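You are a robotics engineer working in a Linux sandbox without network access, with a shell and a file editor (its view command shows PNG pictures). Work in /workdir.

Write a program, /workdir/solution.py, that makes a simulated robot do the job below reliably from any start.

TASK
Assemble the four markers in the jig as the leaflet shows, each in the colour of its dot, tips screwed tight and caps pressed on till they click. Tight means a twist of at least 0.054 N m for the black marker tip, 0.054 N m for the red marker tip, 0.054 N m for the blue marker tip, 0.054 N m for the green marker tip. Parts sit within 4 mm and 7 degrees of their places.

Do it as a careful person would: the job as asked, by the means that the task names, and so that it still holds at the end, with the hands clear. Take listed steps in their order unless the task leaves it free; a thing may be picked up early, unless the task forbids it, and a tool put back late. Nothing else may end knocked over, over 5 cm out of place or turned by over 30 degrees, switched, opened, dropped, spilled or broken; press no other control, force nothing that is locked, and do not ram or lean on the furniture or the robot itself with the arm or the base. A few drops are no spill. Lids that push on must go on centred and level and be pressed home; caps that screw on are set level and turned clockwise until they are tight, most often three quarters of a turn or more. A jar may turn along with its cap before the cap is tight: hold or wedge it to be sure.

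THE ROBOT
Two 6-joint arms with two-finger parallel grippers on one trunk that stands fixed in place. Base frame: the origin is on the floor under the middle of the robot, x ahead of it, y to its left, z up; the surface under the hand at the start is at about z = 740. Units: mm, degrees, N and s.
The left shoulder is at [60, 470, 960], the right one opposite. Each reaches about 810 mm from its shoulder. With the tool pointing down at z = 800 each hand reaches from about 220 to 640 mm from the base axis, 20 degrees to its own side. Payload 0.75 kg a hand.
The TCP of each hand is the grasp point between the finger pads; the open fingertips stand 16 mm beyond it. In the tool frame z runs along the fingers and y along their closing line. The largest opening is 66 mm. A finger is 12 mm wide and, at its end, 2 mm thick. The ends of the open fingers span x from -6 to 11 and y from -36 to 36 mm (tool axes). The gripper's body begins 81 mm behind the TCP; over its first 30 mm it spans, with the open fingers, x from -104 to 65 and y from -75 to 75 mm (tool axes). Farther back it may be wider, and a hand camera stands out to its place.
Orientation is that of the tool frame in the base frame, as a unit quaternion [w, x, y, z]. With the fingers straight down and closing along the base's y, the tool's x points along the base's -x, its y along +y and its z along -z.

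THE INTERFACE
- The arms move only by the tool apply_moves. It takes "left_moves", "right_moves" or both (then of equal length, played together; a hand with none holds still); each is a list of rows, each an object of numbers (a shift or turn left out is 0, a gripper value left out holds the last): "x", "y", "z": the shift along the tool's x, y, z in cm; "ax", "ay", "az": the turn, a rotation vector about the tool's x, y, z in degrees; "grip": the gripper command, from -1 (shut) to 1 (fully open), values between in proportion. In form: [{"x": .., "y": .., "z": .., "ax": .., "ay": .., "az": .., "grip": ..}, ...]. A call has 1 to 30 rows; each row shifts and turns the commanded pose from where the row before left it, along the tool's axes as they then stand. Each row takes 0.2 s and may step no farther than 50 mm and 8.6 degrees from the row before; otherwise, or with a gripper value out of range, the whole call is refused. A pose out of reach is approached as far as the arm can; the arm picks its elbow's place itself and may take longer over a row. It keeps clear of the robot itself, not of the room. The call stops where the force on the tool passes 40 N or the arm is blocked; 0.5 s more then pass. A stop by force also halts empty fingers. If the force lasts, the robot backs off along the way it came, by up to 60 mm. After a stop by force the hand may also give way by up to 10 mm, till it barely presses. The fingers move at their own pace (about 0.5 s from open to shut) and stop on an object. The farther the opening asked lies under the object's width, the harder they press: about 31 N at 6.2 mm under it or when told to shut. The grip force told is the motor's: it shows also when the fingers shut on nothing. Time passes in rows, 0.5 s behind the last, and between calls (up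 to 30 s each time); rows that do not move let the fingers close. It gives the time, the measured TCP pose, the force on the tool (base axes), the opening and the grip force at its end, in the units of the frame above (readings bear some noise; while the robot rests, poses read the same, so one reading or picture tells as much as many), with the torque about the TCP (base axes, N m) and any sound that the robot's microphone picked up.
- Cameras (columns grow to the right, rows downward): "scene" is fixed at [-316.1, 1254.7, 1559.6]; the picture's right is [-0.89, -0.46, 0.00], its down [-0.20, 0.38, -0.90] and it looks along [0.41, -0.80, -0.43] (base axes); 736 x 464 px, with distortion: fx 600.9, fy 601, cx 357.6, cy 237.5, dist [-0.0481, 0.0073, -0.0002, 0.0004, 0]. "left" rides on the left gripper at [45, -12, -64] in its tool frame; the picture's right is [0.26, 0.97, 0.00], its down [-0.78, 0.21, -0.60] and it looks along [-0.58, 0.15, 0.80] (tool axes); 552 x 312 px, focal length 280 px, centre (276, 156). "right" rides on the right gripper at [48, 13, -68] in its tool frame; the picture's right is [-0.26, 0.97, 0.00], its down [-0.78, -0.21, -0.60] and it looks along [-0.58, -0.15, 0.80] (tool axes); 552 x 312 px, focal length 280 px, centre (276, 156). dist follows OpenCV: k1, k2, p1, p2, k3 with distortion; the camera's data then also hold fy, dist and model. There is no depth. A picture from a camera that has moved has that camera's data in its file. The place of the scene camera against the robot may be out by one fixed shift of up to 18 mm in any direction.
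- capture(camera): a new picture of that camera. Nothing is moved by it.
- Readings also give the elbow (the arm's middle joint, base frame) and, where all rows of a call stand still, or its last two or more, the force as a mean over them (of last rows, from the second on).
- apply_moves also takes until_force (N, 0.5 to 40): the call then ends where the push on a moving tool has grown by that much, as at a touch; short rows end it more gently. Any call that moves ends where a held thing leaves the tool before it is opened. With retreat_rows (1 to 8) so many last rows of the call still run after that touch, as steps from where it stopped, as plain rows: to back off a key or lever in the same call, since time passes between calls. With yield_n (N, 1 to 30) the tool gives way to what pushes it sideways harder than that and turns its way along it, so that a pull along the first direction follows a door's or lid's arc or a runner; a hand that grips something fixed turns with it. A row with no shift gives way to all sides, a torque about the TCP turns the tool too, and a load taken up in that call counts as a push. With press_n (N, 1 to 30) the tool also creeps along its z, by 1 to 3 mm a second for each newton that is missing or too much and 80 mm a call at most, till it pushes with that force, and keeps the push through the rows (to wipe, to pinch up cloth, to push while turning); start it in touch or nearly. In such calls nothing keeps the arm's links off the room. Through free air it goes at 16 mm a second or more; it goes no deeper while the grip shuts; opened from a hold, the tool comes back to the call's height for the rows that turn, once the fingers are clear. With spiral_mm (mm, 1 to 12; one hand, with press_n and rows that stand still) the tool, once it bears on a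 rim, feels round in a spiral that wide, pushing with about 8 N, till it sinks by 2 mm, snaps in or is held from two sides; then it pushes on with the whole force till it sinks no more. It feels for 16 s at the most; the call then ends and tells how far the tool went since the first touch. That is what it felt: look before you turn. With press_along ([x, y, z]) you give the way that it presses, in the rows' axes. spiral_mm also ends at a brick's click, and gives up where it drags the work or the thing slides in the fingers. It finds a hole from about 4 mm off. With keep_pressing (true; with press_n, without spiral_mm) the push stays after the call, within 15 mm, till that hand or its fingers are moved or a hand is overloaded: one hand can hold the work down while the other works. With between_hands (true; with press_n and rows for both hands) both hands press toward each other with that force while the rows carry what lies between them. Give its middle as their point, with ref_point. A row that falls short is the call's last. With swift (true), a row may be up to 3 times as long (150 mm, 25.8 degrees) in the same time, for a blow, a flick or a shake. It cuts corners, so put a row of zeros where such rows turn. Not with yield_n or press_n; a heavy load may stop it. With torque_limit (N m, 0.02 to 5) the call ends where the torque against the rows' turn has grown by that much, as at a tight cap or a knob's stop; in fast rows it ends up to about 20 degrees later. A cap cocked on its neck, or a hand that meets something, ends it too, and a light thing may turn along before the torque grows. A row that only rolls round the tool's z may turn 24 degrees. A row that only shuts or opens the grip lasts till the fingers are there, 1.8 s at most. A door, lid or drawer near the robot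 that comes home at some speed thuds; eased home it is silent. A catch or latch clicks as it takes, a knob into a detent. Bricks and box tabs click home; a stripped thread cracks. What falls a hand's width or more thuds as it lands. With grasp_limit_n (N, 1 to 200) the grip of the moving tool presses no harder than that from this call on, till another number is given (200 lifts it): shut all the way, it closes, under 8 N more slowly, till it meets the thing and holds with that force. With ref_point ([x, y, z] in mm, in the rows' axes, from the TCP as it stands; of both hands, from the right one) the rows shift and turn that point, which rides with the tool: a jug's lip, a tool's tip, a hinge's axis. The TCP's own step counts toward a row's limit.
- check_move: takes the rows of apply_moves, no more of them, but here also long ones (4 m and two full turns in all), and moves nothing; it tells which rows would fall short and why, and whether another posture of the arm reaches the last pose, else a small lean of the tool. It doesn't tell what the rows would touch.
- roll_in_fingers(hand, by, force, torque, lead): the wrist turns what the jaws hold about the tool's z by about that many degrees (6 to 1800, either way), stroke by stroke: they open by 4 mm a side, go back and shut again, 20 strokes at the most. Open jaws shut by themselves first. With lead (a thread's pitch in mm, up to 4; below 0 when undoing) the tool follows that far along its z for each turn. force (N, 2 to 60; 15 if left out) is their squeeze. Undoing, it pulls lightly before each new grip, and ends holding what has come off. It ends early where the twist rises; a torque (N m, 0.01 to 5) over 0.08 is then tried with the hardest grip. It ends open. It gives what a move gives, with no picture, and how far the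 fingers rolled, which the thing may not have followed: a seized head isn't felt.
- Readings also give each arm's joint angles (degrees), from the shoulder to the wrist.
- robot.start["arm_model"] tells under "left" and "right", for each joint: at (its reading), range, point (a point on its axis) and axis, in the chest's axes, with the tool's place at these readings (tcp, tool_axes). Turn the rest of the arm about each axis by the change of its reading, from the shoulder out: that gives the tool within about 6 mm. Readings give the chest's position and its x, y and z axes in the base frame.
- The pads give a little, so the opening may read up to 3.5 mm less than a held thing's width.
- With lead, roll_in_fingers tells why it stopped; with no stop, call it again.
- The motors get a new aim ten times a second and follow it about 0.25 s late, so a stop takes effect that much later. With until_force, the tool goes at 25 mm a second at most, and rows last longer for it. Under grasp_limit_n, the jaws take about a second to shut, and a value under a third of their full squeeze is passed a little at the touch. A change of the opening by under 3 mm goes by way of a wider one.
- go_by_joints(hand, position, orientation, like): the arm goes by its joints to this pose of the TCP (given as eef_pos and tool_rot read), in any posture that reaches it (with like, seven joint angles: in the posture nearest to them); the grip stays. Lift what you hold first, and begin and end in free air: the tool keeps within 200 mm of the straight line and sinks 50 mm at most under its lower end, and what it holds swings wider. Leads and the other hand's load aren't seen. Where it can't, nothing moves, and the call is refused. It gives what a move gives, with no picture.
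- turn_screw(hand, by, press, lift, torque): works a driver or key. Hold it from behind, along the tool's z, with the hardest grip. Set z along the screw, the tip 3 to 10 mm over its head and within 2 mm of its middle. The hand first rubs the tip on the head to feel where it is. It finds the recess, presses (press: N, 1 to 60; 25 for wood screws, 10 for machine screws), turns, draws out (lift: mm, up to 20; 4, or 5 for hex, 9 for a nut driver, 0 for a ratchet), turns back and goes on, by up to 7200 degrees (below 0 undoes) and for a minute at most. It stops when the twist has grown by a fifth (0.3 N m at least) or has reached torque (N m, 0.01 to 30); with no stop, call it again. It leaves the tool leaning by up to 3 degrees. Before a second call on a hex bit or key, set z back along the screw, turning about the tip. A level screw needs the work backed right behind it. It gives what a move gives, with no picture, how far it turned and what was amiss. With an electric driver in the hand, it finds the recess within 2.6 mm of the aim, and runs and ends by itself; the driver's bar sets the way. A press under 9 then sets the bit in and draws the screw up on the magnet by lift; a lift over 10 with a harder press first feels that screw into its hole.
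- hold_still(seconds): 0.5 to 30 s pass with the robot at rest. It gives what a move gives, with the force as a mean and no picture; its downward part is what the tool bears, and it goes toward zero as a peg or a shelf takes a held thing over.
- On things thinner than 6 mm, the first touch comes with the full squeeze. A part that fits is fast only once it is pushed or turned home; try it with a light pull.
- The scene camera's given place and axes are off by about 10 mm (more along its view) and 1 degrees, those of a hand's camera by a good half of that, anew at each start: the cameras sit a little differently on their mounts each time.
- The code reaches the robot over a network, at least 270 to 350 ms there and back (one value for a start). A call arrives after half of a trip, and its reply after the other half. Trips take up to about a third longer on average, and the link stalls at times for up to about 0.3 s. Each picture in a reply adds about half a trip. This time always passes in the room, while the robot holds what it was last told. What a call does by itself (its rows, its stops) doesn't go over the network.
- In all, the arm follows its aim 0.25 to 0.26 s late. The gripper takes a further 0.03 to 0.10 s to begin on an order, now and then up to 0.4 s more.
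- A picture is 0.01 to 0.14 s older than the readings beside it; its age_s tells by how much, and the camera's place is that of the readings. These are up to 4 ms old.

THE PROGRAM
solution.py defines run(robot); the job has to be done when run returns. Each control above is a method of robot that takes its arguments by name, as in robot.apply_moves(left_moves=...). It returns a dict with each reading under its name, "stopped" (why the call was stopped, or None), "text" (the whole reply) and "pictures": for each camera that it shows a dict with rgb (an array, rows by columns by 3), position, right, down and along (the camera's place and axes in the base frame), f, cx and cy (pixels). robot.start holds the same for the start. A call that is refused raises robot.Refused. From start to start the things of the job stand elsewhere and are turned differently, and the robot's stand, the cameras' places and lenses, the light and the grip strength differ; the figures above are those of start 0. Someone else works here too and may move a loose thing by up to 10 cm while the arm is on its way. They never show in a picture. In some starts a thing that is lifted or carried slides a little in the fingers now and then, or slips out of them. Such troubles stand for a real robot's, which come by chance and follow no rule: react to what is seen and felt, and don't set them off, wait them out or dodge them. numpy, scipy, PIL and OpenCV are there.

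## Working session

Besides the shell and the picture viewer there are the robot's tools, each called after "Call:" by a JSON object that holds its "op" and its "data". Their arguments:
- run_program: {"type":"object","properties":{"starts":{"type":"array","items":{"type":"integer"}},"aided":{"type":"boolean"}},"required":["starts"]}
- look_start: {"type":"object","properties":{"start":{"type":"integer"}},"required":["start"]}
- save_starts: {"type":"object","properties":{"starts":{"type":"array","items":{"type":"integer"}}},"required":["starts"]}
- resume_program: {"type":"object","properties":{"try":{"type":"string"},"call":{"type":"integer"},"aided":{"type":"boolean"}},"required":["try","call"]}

Start 0 reads:
clock: 0.0
left_eef_pos: [342.9, 90.8, 1035.6]
left_tool_rot: [-0.004, 0.0, 1.0, 0.005]
left_ft_force: [-0.2, -0.9, 0.4]
left_moment: [0.03, -0.01, 0.02]
left_grip_width: 66.0
left_grip_force: 0.1
left_joint angles: [53.3, 24.1, 0.0, 61.0, 0.1, 95.7, 53.2]
left_elbow: [165.9, 328.0, 1210.2]
right_eef_pos: [404.4, -301.0, 984.4]
right_tool_rot: [-0.004, -0.002, 1.0, -0.003]
right_ft_force: [-0.2, 0.2, 0.4]
right_moment: [-0.01, 0.0, 0.02]
right_grip_width: 66.0
right_grip_force: 0.0
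right_joint angles: [26.2, 6.5, 0.0, 96.4, 0.0, 77.6, 26.0]
right_elbow: [143.9, -428.9, 1251.2]
chest position: [0.1, -0.1, 959.8]
chest axes: [[1.0, 0.0, 0.0], [0.0, 1.0, 0.0], [0.0, 0.0, 1.0]]
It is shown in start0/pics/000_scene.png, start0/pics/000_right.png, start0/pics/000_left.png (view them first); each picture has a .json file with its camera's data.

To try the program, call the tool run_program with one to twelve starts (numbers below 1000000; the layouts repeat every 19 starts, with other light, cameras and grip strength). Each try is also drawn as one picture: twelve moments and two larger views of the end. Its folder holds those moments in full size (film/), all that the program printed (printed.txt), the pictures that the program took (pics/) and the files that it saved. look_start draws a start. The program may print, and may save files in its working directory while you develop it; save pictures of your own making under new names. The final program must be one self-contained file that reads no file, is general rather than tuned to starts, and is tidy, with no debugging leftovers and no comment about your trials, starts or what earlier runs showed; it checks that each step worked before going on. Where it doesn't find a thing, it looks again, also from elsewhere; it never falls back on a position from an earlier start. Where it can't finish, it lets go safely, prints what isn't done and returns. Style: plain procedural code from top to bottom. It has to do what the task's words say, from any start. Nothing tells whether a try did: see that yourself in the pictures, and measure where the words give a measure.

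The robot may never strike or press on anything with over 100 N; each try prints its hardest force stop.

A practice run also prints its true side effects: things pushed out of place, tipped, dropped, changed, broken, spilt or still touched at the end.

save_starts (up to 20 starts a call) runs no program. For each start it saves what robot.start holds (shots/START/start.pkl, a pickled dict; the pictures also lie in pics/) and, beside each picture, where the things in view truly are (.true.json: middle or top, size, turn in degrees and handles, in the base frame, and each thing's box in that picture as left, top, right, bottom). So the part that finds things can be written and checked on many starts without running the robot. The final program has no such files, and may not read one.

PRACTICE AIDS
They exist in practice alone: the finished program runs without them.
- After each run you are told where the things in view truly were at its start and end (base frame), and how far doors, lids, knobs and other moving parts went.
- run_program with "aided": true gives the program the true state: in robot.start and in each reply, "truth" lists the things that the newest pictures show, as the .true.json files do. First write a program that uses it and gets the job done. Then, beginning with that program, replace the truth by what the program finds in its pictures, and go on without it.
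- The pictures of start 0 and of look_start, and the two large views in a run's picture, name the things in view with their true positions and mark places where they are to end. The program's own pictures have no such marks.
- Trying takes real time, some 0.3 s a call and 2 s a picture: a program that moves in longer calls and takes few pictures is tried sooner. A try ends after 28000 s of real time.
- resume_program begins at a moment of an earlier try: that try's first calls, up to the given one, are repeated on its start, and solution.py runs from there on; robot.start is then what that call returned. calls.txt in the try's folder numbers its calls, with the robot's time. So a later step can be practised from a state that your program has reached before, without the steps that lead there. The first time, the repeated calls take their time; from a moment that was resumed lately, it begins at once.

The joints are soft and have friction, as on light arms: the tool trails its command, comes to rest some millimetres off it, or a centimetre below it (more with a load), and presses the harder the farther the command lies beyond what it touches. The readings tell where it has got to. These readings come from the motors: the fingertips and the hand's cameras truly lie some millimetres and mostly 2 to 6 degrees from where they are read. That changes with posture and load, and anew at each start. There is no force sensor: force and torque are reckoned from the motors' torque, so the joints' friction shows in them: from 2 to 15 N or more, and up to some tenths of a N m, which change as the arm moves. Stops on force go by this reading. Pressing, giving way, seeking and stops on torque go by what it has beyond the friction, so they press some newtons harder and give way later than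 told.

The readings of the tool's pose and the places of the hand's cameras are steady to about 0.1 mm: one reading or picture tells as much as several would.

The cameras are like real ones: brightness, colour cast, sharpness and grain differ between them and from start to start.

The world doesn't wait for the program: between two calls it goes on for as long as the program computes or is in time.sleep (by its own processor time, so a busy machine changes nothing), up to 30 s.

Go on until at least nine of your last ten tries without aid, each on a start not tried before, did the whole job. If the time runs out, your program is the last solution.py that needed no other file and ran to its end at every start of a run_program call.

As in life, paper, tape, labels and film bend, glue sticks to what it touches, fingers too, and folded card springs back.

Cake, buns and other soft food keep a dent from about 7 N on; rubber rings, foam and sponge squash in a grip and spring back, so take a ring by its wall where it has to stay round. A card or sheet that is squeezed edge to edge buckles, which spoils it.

```bash
cd /workdir; ls -laR . | head -50; cat start0/pics/*.json; nproc; python3 -c "import cv2, scipy, numpy; print(cv2.__version__, scipy.__version__, numpy.__version__)"
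```

```text
.:
total 16
drwxr-xr-x  4 agent agent 4096 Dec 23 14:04 .
drwxr-xr-x 22 root  root  4096 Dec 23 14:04 ..
drwxr-xr-x  2 agent agent 4096 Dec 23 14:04 pics
drwxr-xr-x  3 agent agent 4096 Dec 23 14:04 start0

./pics:
total 8
drwxr-xr-x 2 agent agent 4096 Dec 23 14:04 .
drwxr-xr-x 4 agent agent 4096 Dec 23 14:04 ..

./start0:
total 12
drwxr-xr-x 3 agent agent 4096 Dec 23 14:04 .
drwxr-xr-x 4 agent agent 4096 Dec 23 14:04 ..
drwxr-xr-x 2 agent agent 4096 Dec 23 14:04 pics

./start0/pics:
total 856
drwxr-xr-x 2 agent agent   4096 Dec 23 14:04 .
drwxr-xr-x 3 agent agent   4096 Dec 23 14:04 ..
-rw-r--r-- 1 agent agent    194 Jan  1  1970 000_left.json
-rw-r--r-- 1 agent agent 254926 Jan  1  1970 000_left.png
-rw-r--r-- 1 agent agent    199 Jan  1  1970 000_right.json
-rw-r--r-- 1 agent agent 215006 Jan  1  1970 000_right.png
-rw-r--r-- 1 agent agent    277 Jan  1  1970 000_scene.json
-rw-r--r-- 1 agent agent 380749 Jan  1  1970 000_scene.png
{"position": [298.7, 77.4, 1099.8], "right": [-0.2575, 0.9662, 0.0121], "down": [0.7804, 0.2006, 0.5922], "along": [0.5698, 0.162, -0.8057], "f": 279.8, "cx": 276.0, "cy": 156.0, "age_s": 0.048}{"position": [357.3, -288.5, 1052.4], "right": [0.2518, 0.9678, -0.0066], "down": [0.7813, -0.1993, 0.5914], "along": [0.5711, -0.1541, -0.8063], "f": 279.8, "cx": 276.0, "cy": 156.0, "age_s": 0.053}{"position": [-316.1, 1254.7, 1559.6], "right": [-0.8883, -0.4593, 0.0], "down": [-0.1974, 0.3817, -0.903], "along": [0.4148, -0.8021, -0.4297], "f": 600.9, "cx": 357.6, "cy": 237.5, "fy": 601.0, "dist": [-0.0481, 0.0073, -0.0002, 0.0004, 0], "model": "radial", "age_s": 0.082}2
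4.12.0 1.16.1 2.3.5
```

View /workdir/start0/pics/000_scene.png

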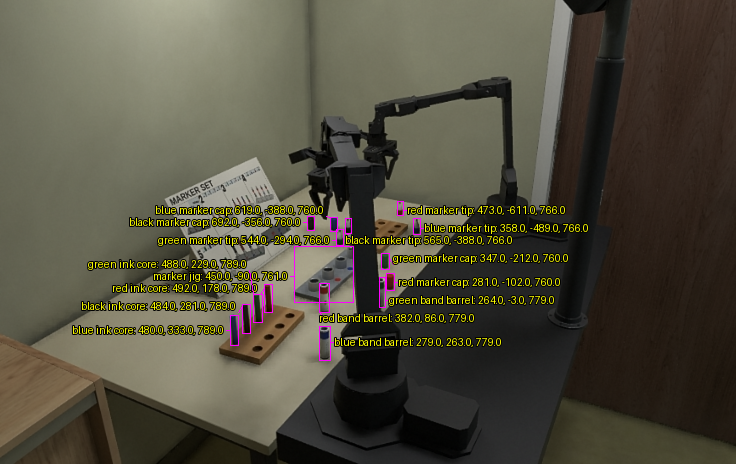

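View /workdir/start0/pics/000_right.png

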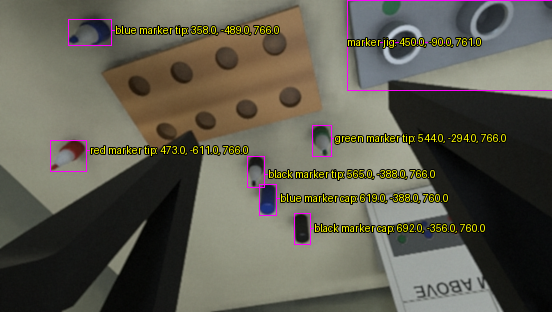

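View /workdir/start0/pics/000_left.png

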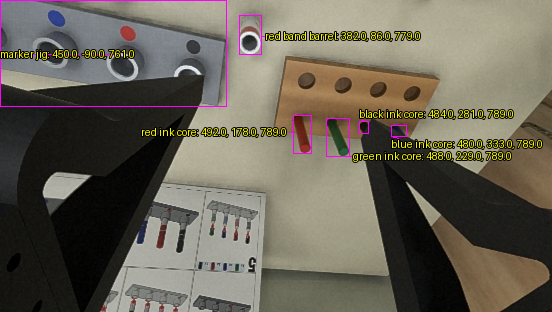

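Call:
{"op": "save_starts", "data": {"starts": [0,1,2,3,4,5,6,7,8,9,10,11,12,13,14,15,16,17,18]}}

```text
shots/0: start.pkl, pics/000_scene.true.json, pics/000_right.true.json, pics/000_left.true.json
shots/1: start.pkl, pics/000_scene.true.json, pics/000_right.true.json, pics/000_left.true.json
shots/2: start.pkl, pics/000_scene.true.json, pics/000_right.true.json, pics/000_left.true.json
shots/3: start.pkl, pics/000_scene.true.json, pics/000_right.true.json, pics/000_left.true.json
shots/4: start.pkl, pics/000_scene.true.json, pics/000_right.true.json, pics/000_left.true.json
shots/5: start.pkl, pics/000_scene.true.json, pics/000_right.true.json, pics/000_left.true.json
shots/6: start.pkl, pics/000_scene.true.json, pics/000_right.true.json, pics/000_left.true.json
shots/7: start.pkl, pics/000_scene.true.json, pics/000_right.true.json, pics/000_left.true.json
shots/8: start.pkl, pics/000_scene.true.json, pics/000_right.true.json, pics/000_left.true.json
shots/9: start.pkl, pics/000_scene.true.json, pics/000_right.true.json, pics/000_left.true.json
shots/10: start.pkl, pics/000_scene.true.json, pics/000_right.true.json, pics/000_left.true.json
shots/11: start.pkl, pics/000_scene.true.json, pics/000_right.true.json, pics/000_left.true.json
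shots/12: start.pkl, pics/000_scene.true.json, pics/000_right.true.json, pics/000_left.true.json
shots/13: start.pkl, pics/000_scene.true.json, pics/000_right.true.json, pics/000_left.true.json
shots/14: start.pkl, pics/000_scene.true.json, pics/000_right.true.json, pics/000_left.true.json
shots/15: start.pkl, pics/000_scene.true.json, pics/000_right.true.json, pics/000_left.true.json
shots/16: start.pkl, pics/000_scene.true.json, pics/000_right.true.json, pics/000_left.true.json
shots/17: start.pkl, pics/000_scene.true.json, pics/000_right.true.json, pics/000_left.true.json
shots/18: start.pkl, pics/000_scene.true.json, pics/000_right.true.json, pics/000_left.true.json
```

```bash
cd /workdir; ls shots/0 shots/0/pics; cat shots/0/pics/000_scene.true.json; echo; python3 -c "
import pickle
d=pickle.load(open('shots/0/start.pkl','rb'))
for k,v in d.items():
    if k!='pictures': print(k,':',v)
for c,p in d['pictures'].items():
    print(c,{k:(v if k!='rgb' else v.shape) for k,v in p.items()})
"
```

```text
shots/0:
pics
start.pkl

shots/0/pics:
000_left.json
000_left.png
000_left.true.json
000_right.json
000_right.png
000_right.true.json
000_scene.json
000_scene.png
000_scene.true.json
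{"time_s": 0.0, "things": [{"name": "marker jig", "centre": [450.0, -90.0, 761.0], "size": [300.0, 90.0, 42.0], "yaw": -90.0, "tilt": 0, "foot_top_z": [740.0, 782.0], "box": [294, 246, 353, 302]}, {"name": "black ink core", "centre": [484.0, 281.0, 789.0], "size": [14.0, 14.0, 86.0], "yaw": -86.0, "tilt": 0, "foot_top_z": [746.0, 832.0], "box": [242, 304, 250, 333]}, {"name": "red band barrel", "centre": [382.0, 86.0, 779.0], "size": [22.0, 22.0, 78.0], "yaw": 1.0, "tilt": 0, "foot_top_z": [740.0, 818.0], "box": [319, 283, 329, 312]}, {"name": "red ink core", "centre": [492.0, 178.0, 789.0], "size": [14.0, 14.0, 86.0], "yaw": -86.0, "tilt": 0, "foot_top_z": [746.0, 832.0], "box": [264, 284, 272, 312]}, {"name": "blue band barrel", "centre": [279.0, 263.0, 779.0], "size": [22.0, 22.0, 78.0], "yaw": 127.0, "tilt": 0, "foot_top_z": [740.0, 818.0], "box": [319, 326, 330, 360]}, {"name": "blue ink core", "centre": [480.0, 333.0, 789.0], "size": [14.0, 14.0, 86.0], "yaw": -86.0, "tilt": 0, "foot_top_z": [746.0, 832.0], "box": [230, 315, 238, 345]}, {"name": "green band barrel", "centre": [264.0, -3.0, 779.0], "size": [22.0, 22.0, 78.0], "yaw": 76.0, "tilt": 0, "foot_top_z": [740.0, 818.0], "box": [379, 277, 385, 307]}, {"name": "green ink core", "centre": [488.0, 229.0, 789.0], "size": [14.0, 14.0, 86.0], "yaw": -86.0, "tilt": 0, "foot_top_z": [746.0, 832.0], "box": [253, 294, 262, 322]}, {"name": "black marker tip", "centre": [565.0, -388.0, 766.0], "size": [21.0, 21.0, 52.0], "yaw": 168.0, "tilt": 0, "foot_top_z": [740.0, 792.0], "box": [345, 218, 351, 233]}, {"name": "black marker cap", "centre": [692.0, -356.0, 760.0], "size": [23.0, 23.0, 41.0], "yaw": 82.0, "tilt": 0, "foot_top_z": [740.0, 781.0], "box": [307, 216, 314, 230]}, {"name": "red marker tip", "centre": [473.0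, -611.0, 766.0], "size": [21.0, 21.0, 52.0], "yaw": -5.0, "tilt": 0, "foot_top_z": [740.0, 792.0], "box": [397, 201, 403, 215]}, {"name": "red marker cap", "centre": [281.0, -102.0, 760.0], "size": [23.0, 23.0, 41.0], "yaw": 175.0, "tilt": 0, "foot_top_z": [740.0, 781.0], "box": [386, 273, 394, 290]}, {"name": "blue marker tip", "centre": [358.0, -489.0, 766.0], "size": [21.0, 21.0, 52.0], "yaw": -109.0, "tilt": 0, "foot_top_z": [740.0, 792.0], "box": [413, 218, 420, 234]}, {"name": "blue marker cap", "centre": [619.0, -388.0, 760.0], "size": [23.0, 23.0, 41.0], "yaw": -121.0, "tilt": 0, "foot_top_z": [740.0, 781.0], "box": [330, 217, 337, 231]}, {"name": "green marker tip", "centre": [544.0, -294.0, 766.0], "size": [21.0, 21.0, 52.0], "yaw": 41.0, "tilt": 0, "foot_top_z": [740.0, 792.0], "box": [336, 229, 343, 245]}, {"name": "green marker cap", "centre": [347.0, -212.0, 760.0], "size": [23.0, 23.0, 41.0], "yaw": -163.0, "tilt": 0, "foot_top_z": [740.0, 781.0], "box": [381, 253, 389, 269]}]}
stopped : None
text : clock: 0.0
left_eef_pos: [342.9, 90.8, 1035.6]
left_tool_rot: [-0.004, 0.0, 1.0, 0.005]
left_ft_force: [-0.2, -0.9, 0.4]
left_moment: [0.03, -0.01, 0.02]
left_grip_width: 66.0
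left_grip_force: 0.1
left_joint angles: [53.3, 24.1, 0.0, 61.0, 0.1, 95.7, 53.2]
left_elbow: [165.9, 328.0, 1210.2]
right_eef_pos: [404.4, -301.0, 984.4]
right_tool_rot: [-0.004, -0.002, 1.0, -0.003]
right_ft_force: [-0.2, 0.2, 0.4]
right_moment: [-0.01, 0.0, 0.02]
right_grip_width: 66.0
right_grip_force: 0.0
right_joint angles: [26.2, 6.5, 0.0, 96.4, 0.0, 77.6, 26.0]
right_elbow: [143.9, -428.9, 1251.2]
chest position: [0.1, -0.1, 959.8]
chest axes: [[1.0, 0.0, 0.0], [0.0, 1.0, 0.0], [0.0, 0.0, 1.0]]
clock : 0.0
left_eef_pos : [342.9, 90.8, 1035.6]
left_tool_rot : [-0.004, 0.0, 1.0, 0.005]
left_ft_force : [-0.2, -0.9, 0.4]
left_moment : [0.03, -0.01, 0.02]
left_grip_width : 66.0
left_grip_force : 0.1
left_joint angles : [53.3, 24.1, 0.0, 61.0, 0.1, 95.7, 53.2]
left_elbow : [165.9, 328.0, 1210.2]
right_eef_pos : [404.4, -301.0, 984.4]
right_tool_rot : [-0.004, -0.002, 1.0, -0.003]
right_ft_force : [-0.2, 0.2, 0.4]
right_moment : [-0.01, 0.0, 0.02]
right_grip_width : 66.0
right_grip_force : 0.0
right_joint angles : [26.2, 6.5, 0.0, 96.4, 0.0, 77.6, 26.0]
right_elbow : [143.9, -428.9, 1251.2]
chest position : [0.1, -0.1, 959.8]
chest axes : [[1.0, 0.0, 0.0], [0.0, 1.0, 0.0], [0.0, 0.0, 1.0]]
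arm_model : {'left': {'at': [53.26, 24.11, 0.0, 60.95, 0.08, 95.7, 53.23], 'range': [[-175.0, 175.0], [-104.0, 70.0], [0.0, 0.0], [2.0, 178.0], [-175.0, 175.0], [-105.0, 126.0], [-175.0, 175.0]], 'point': [[60.0, 470.0, -48.0], [60.0, 470.0, 0.0], [60.0, 470.0, 0.0], [165.8, 328.2, 249.5], [285.0, 168.6, 266.7], [344.6, 88.7, 275.4], [343.6, 89.8, 170.6]], 'axis': [[0.0, 0.0, -1.0], [0.8014, 0.5982, 0.0], [0.0, 0.0, 0.0], [0.8014, 0.5982, 0.0], [-0.5959, 0.7984, -0.0861], [0.8014, 0.5981, -0.0013], [0.009, -0.0098, 0.9999]], 'slides': [False, False, False, False, False, False, False], 'tcp': [342.9, 90.7, 75.6], 'tool_axes': [[-1.0, -0.0001, 0.0082], [-0.0001, 1.0, 0.0098], [-0.0082, 0.0098, -0.9999]]}, 'right': {'at': [26.16, 6.52, 0.0, 96.44, -0.05, 77.64, 25.97], 'range': [[-175.0, 175.0], [-104.0, 70.0], [0.0, 0.0], [2.0, 178.0], [-175.0, 175.0], [-105.0, 126.0], [-175.0, 175.0]], 'point': [[60.0, -470.0, -48.1], [60.0, -470.0, 0.0], [60.0, -470.0, 0.0], [143.7, -428.9, 291.3], [318.6, -343.0, 246.5], [406.1, -300.0, 224.0], [405.1, -300.6, 119.3]], 'axis': [[0.0, 0.0, 1.0], [-0.4409, 0.8975, 0.0], [0.0, 0.0, 0.0], [-0.4409, 0.8975, 0.0], [0.8747, 0.4297, -0.2243], [-0.4411, 0.8975, -0.0008], [-0.0091, -0.0054, -0.9999]], 'slides': [False, False, False, False, False, False, False], 'tcp': [404.3, -301.1, 24.3], 'tool_axes': [[-1.0, -0.0027, 0.0083], [-0.0028, 1.0, -0.0054], [-0.0083, -0.0054, -1.0]]}}
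scene {'position': array([-316.1, 1254.7, 1559.6]), 'right': array([-0.8883, -0.4593,  0.    ]), 'down': array([-0.1974,  0.3817, -0.903 ]), 'along': array([ 0.4148, -0.8021, -0.4297]), 'f': 600.9, 'cx': 357.6, 'cy': 237.5, 'fy': 601.0, 'dist': array([-0.0481,  0.0073, -0.0002,  0.0004,  0.    ]), 'model': 'radial', 'age_s': 0.082, 'rgb': (464, 736, 3)}
right {'position': array([ 357.3, -288.5, 1052.4]), 'right': array([ 0.2518,  0.9678, -0.0066]), 'down': array([ 0.7813, -0.1993,  0.5914]), 'along': array([ 0.5711, -0.1541, -0.8063]), 'f': 279.8, 'cx': 276.0, 'cy': 156.0, 'age_s': 0.053, 'rgb': (312, 552, 3)}
left {'position': array([ 298.7,   77.4, 1099.8]), 'right': array([-0.2575,  0.9662,  0.0121]), 'down': array([0.7804, 0.2006, 0.5922]), 'along': array([ 0.5698,  0.162 , -0.8057]), 'f': 279.8, 'cx': 276.0, 'cy': 156.0, 'age_s': 0.048, 'rgb': (312, 552, 3)}
```

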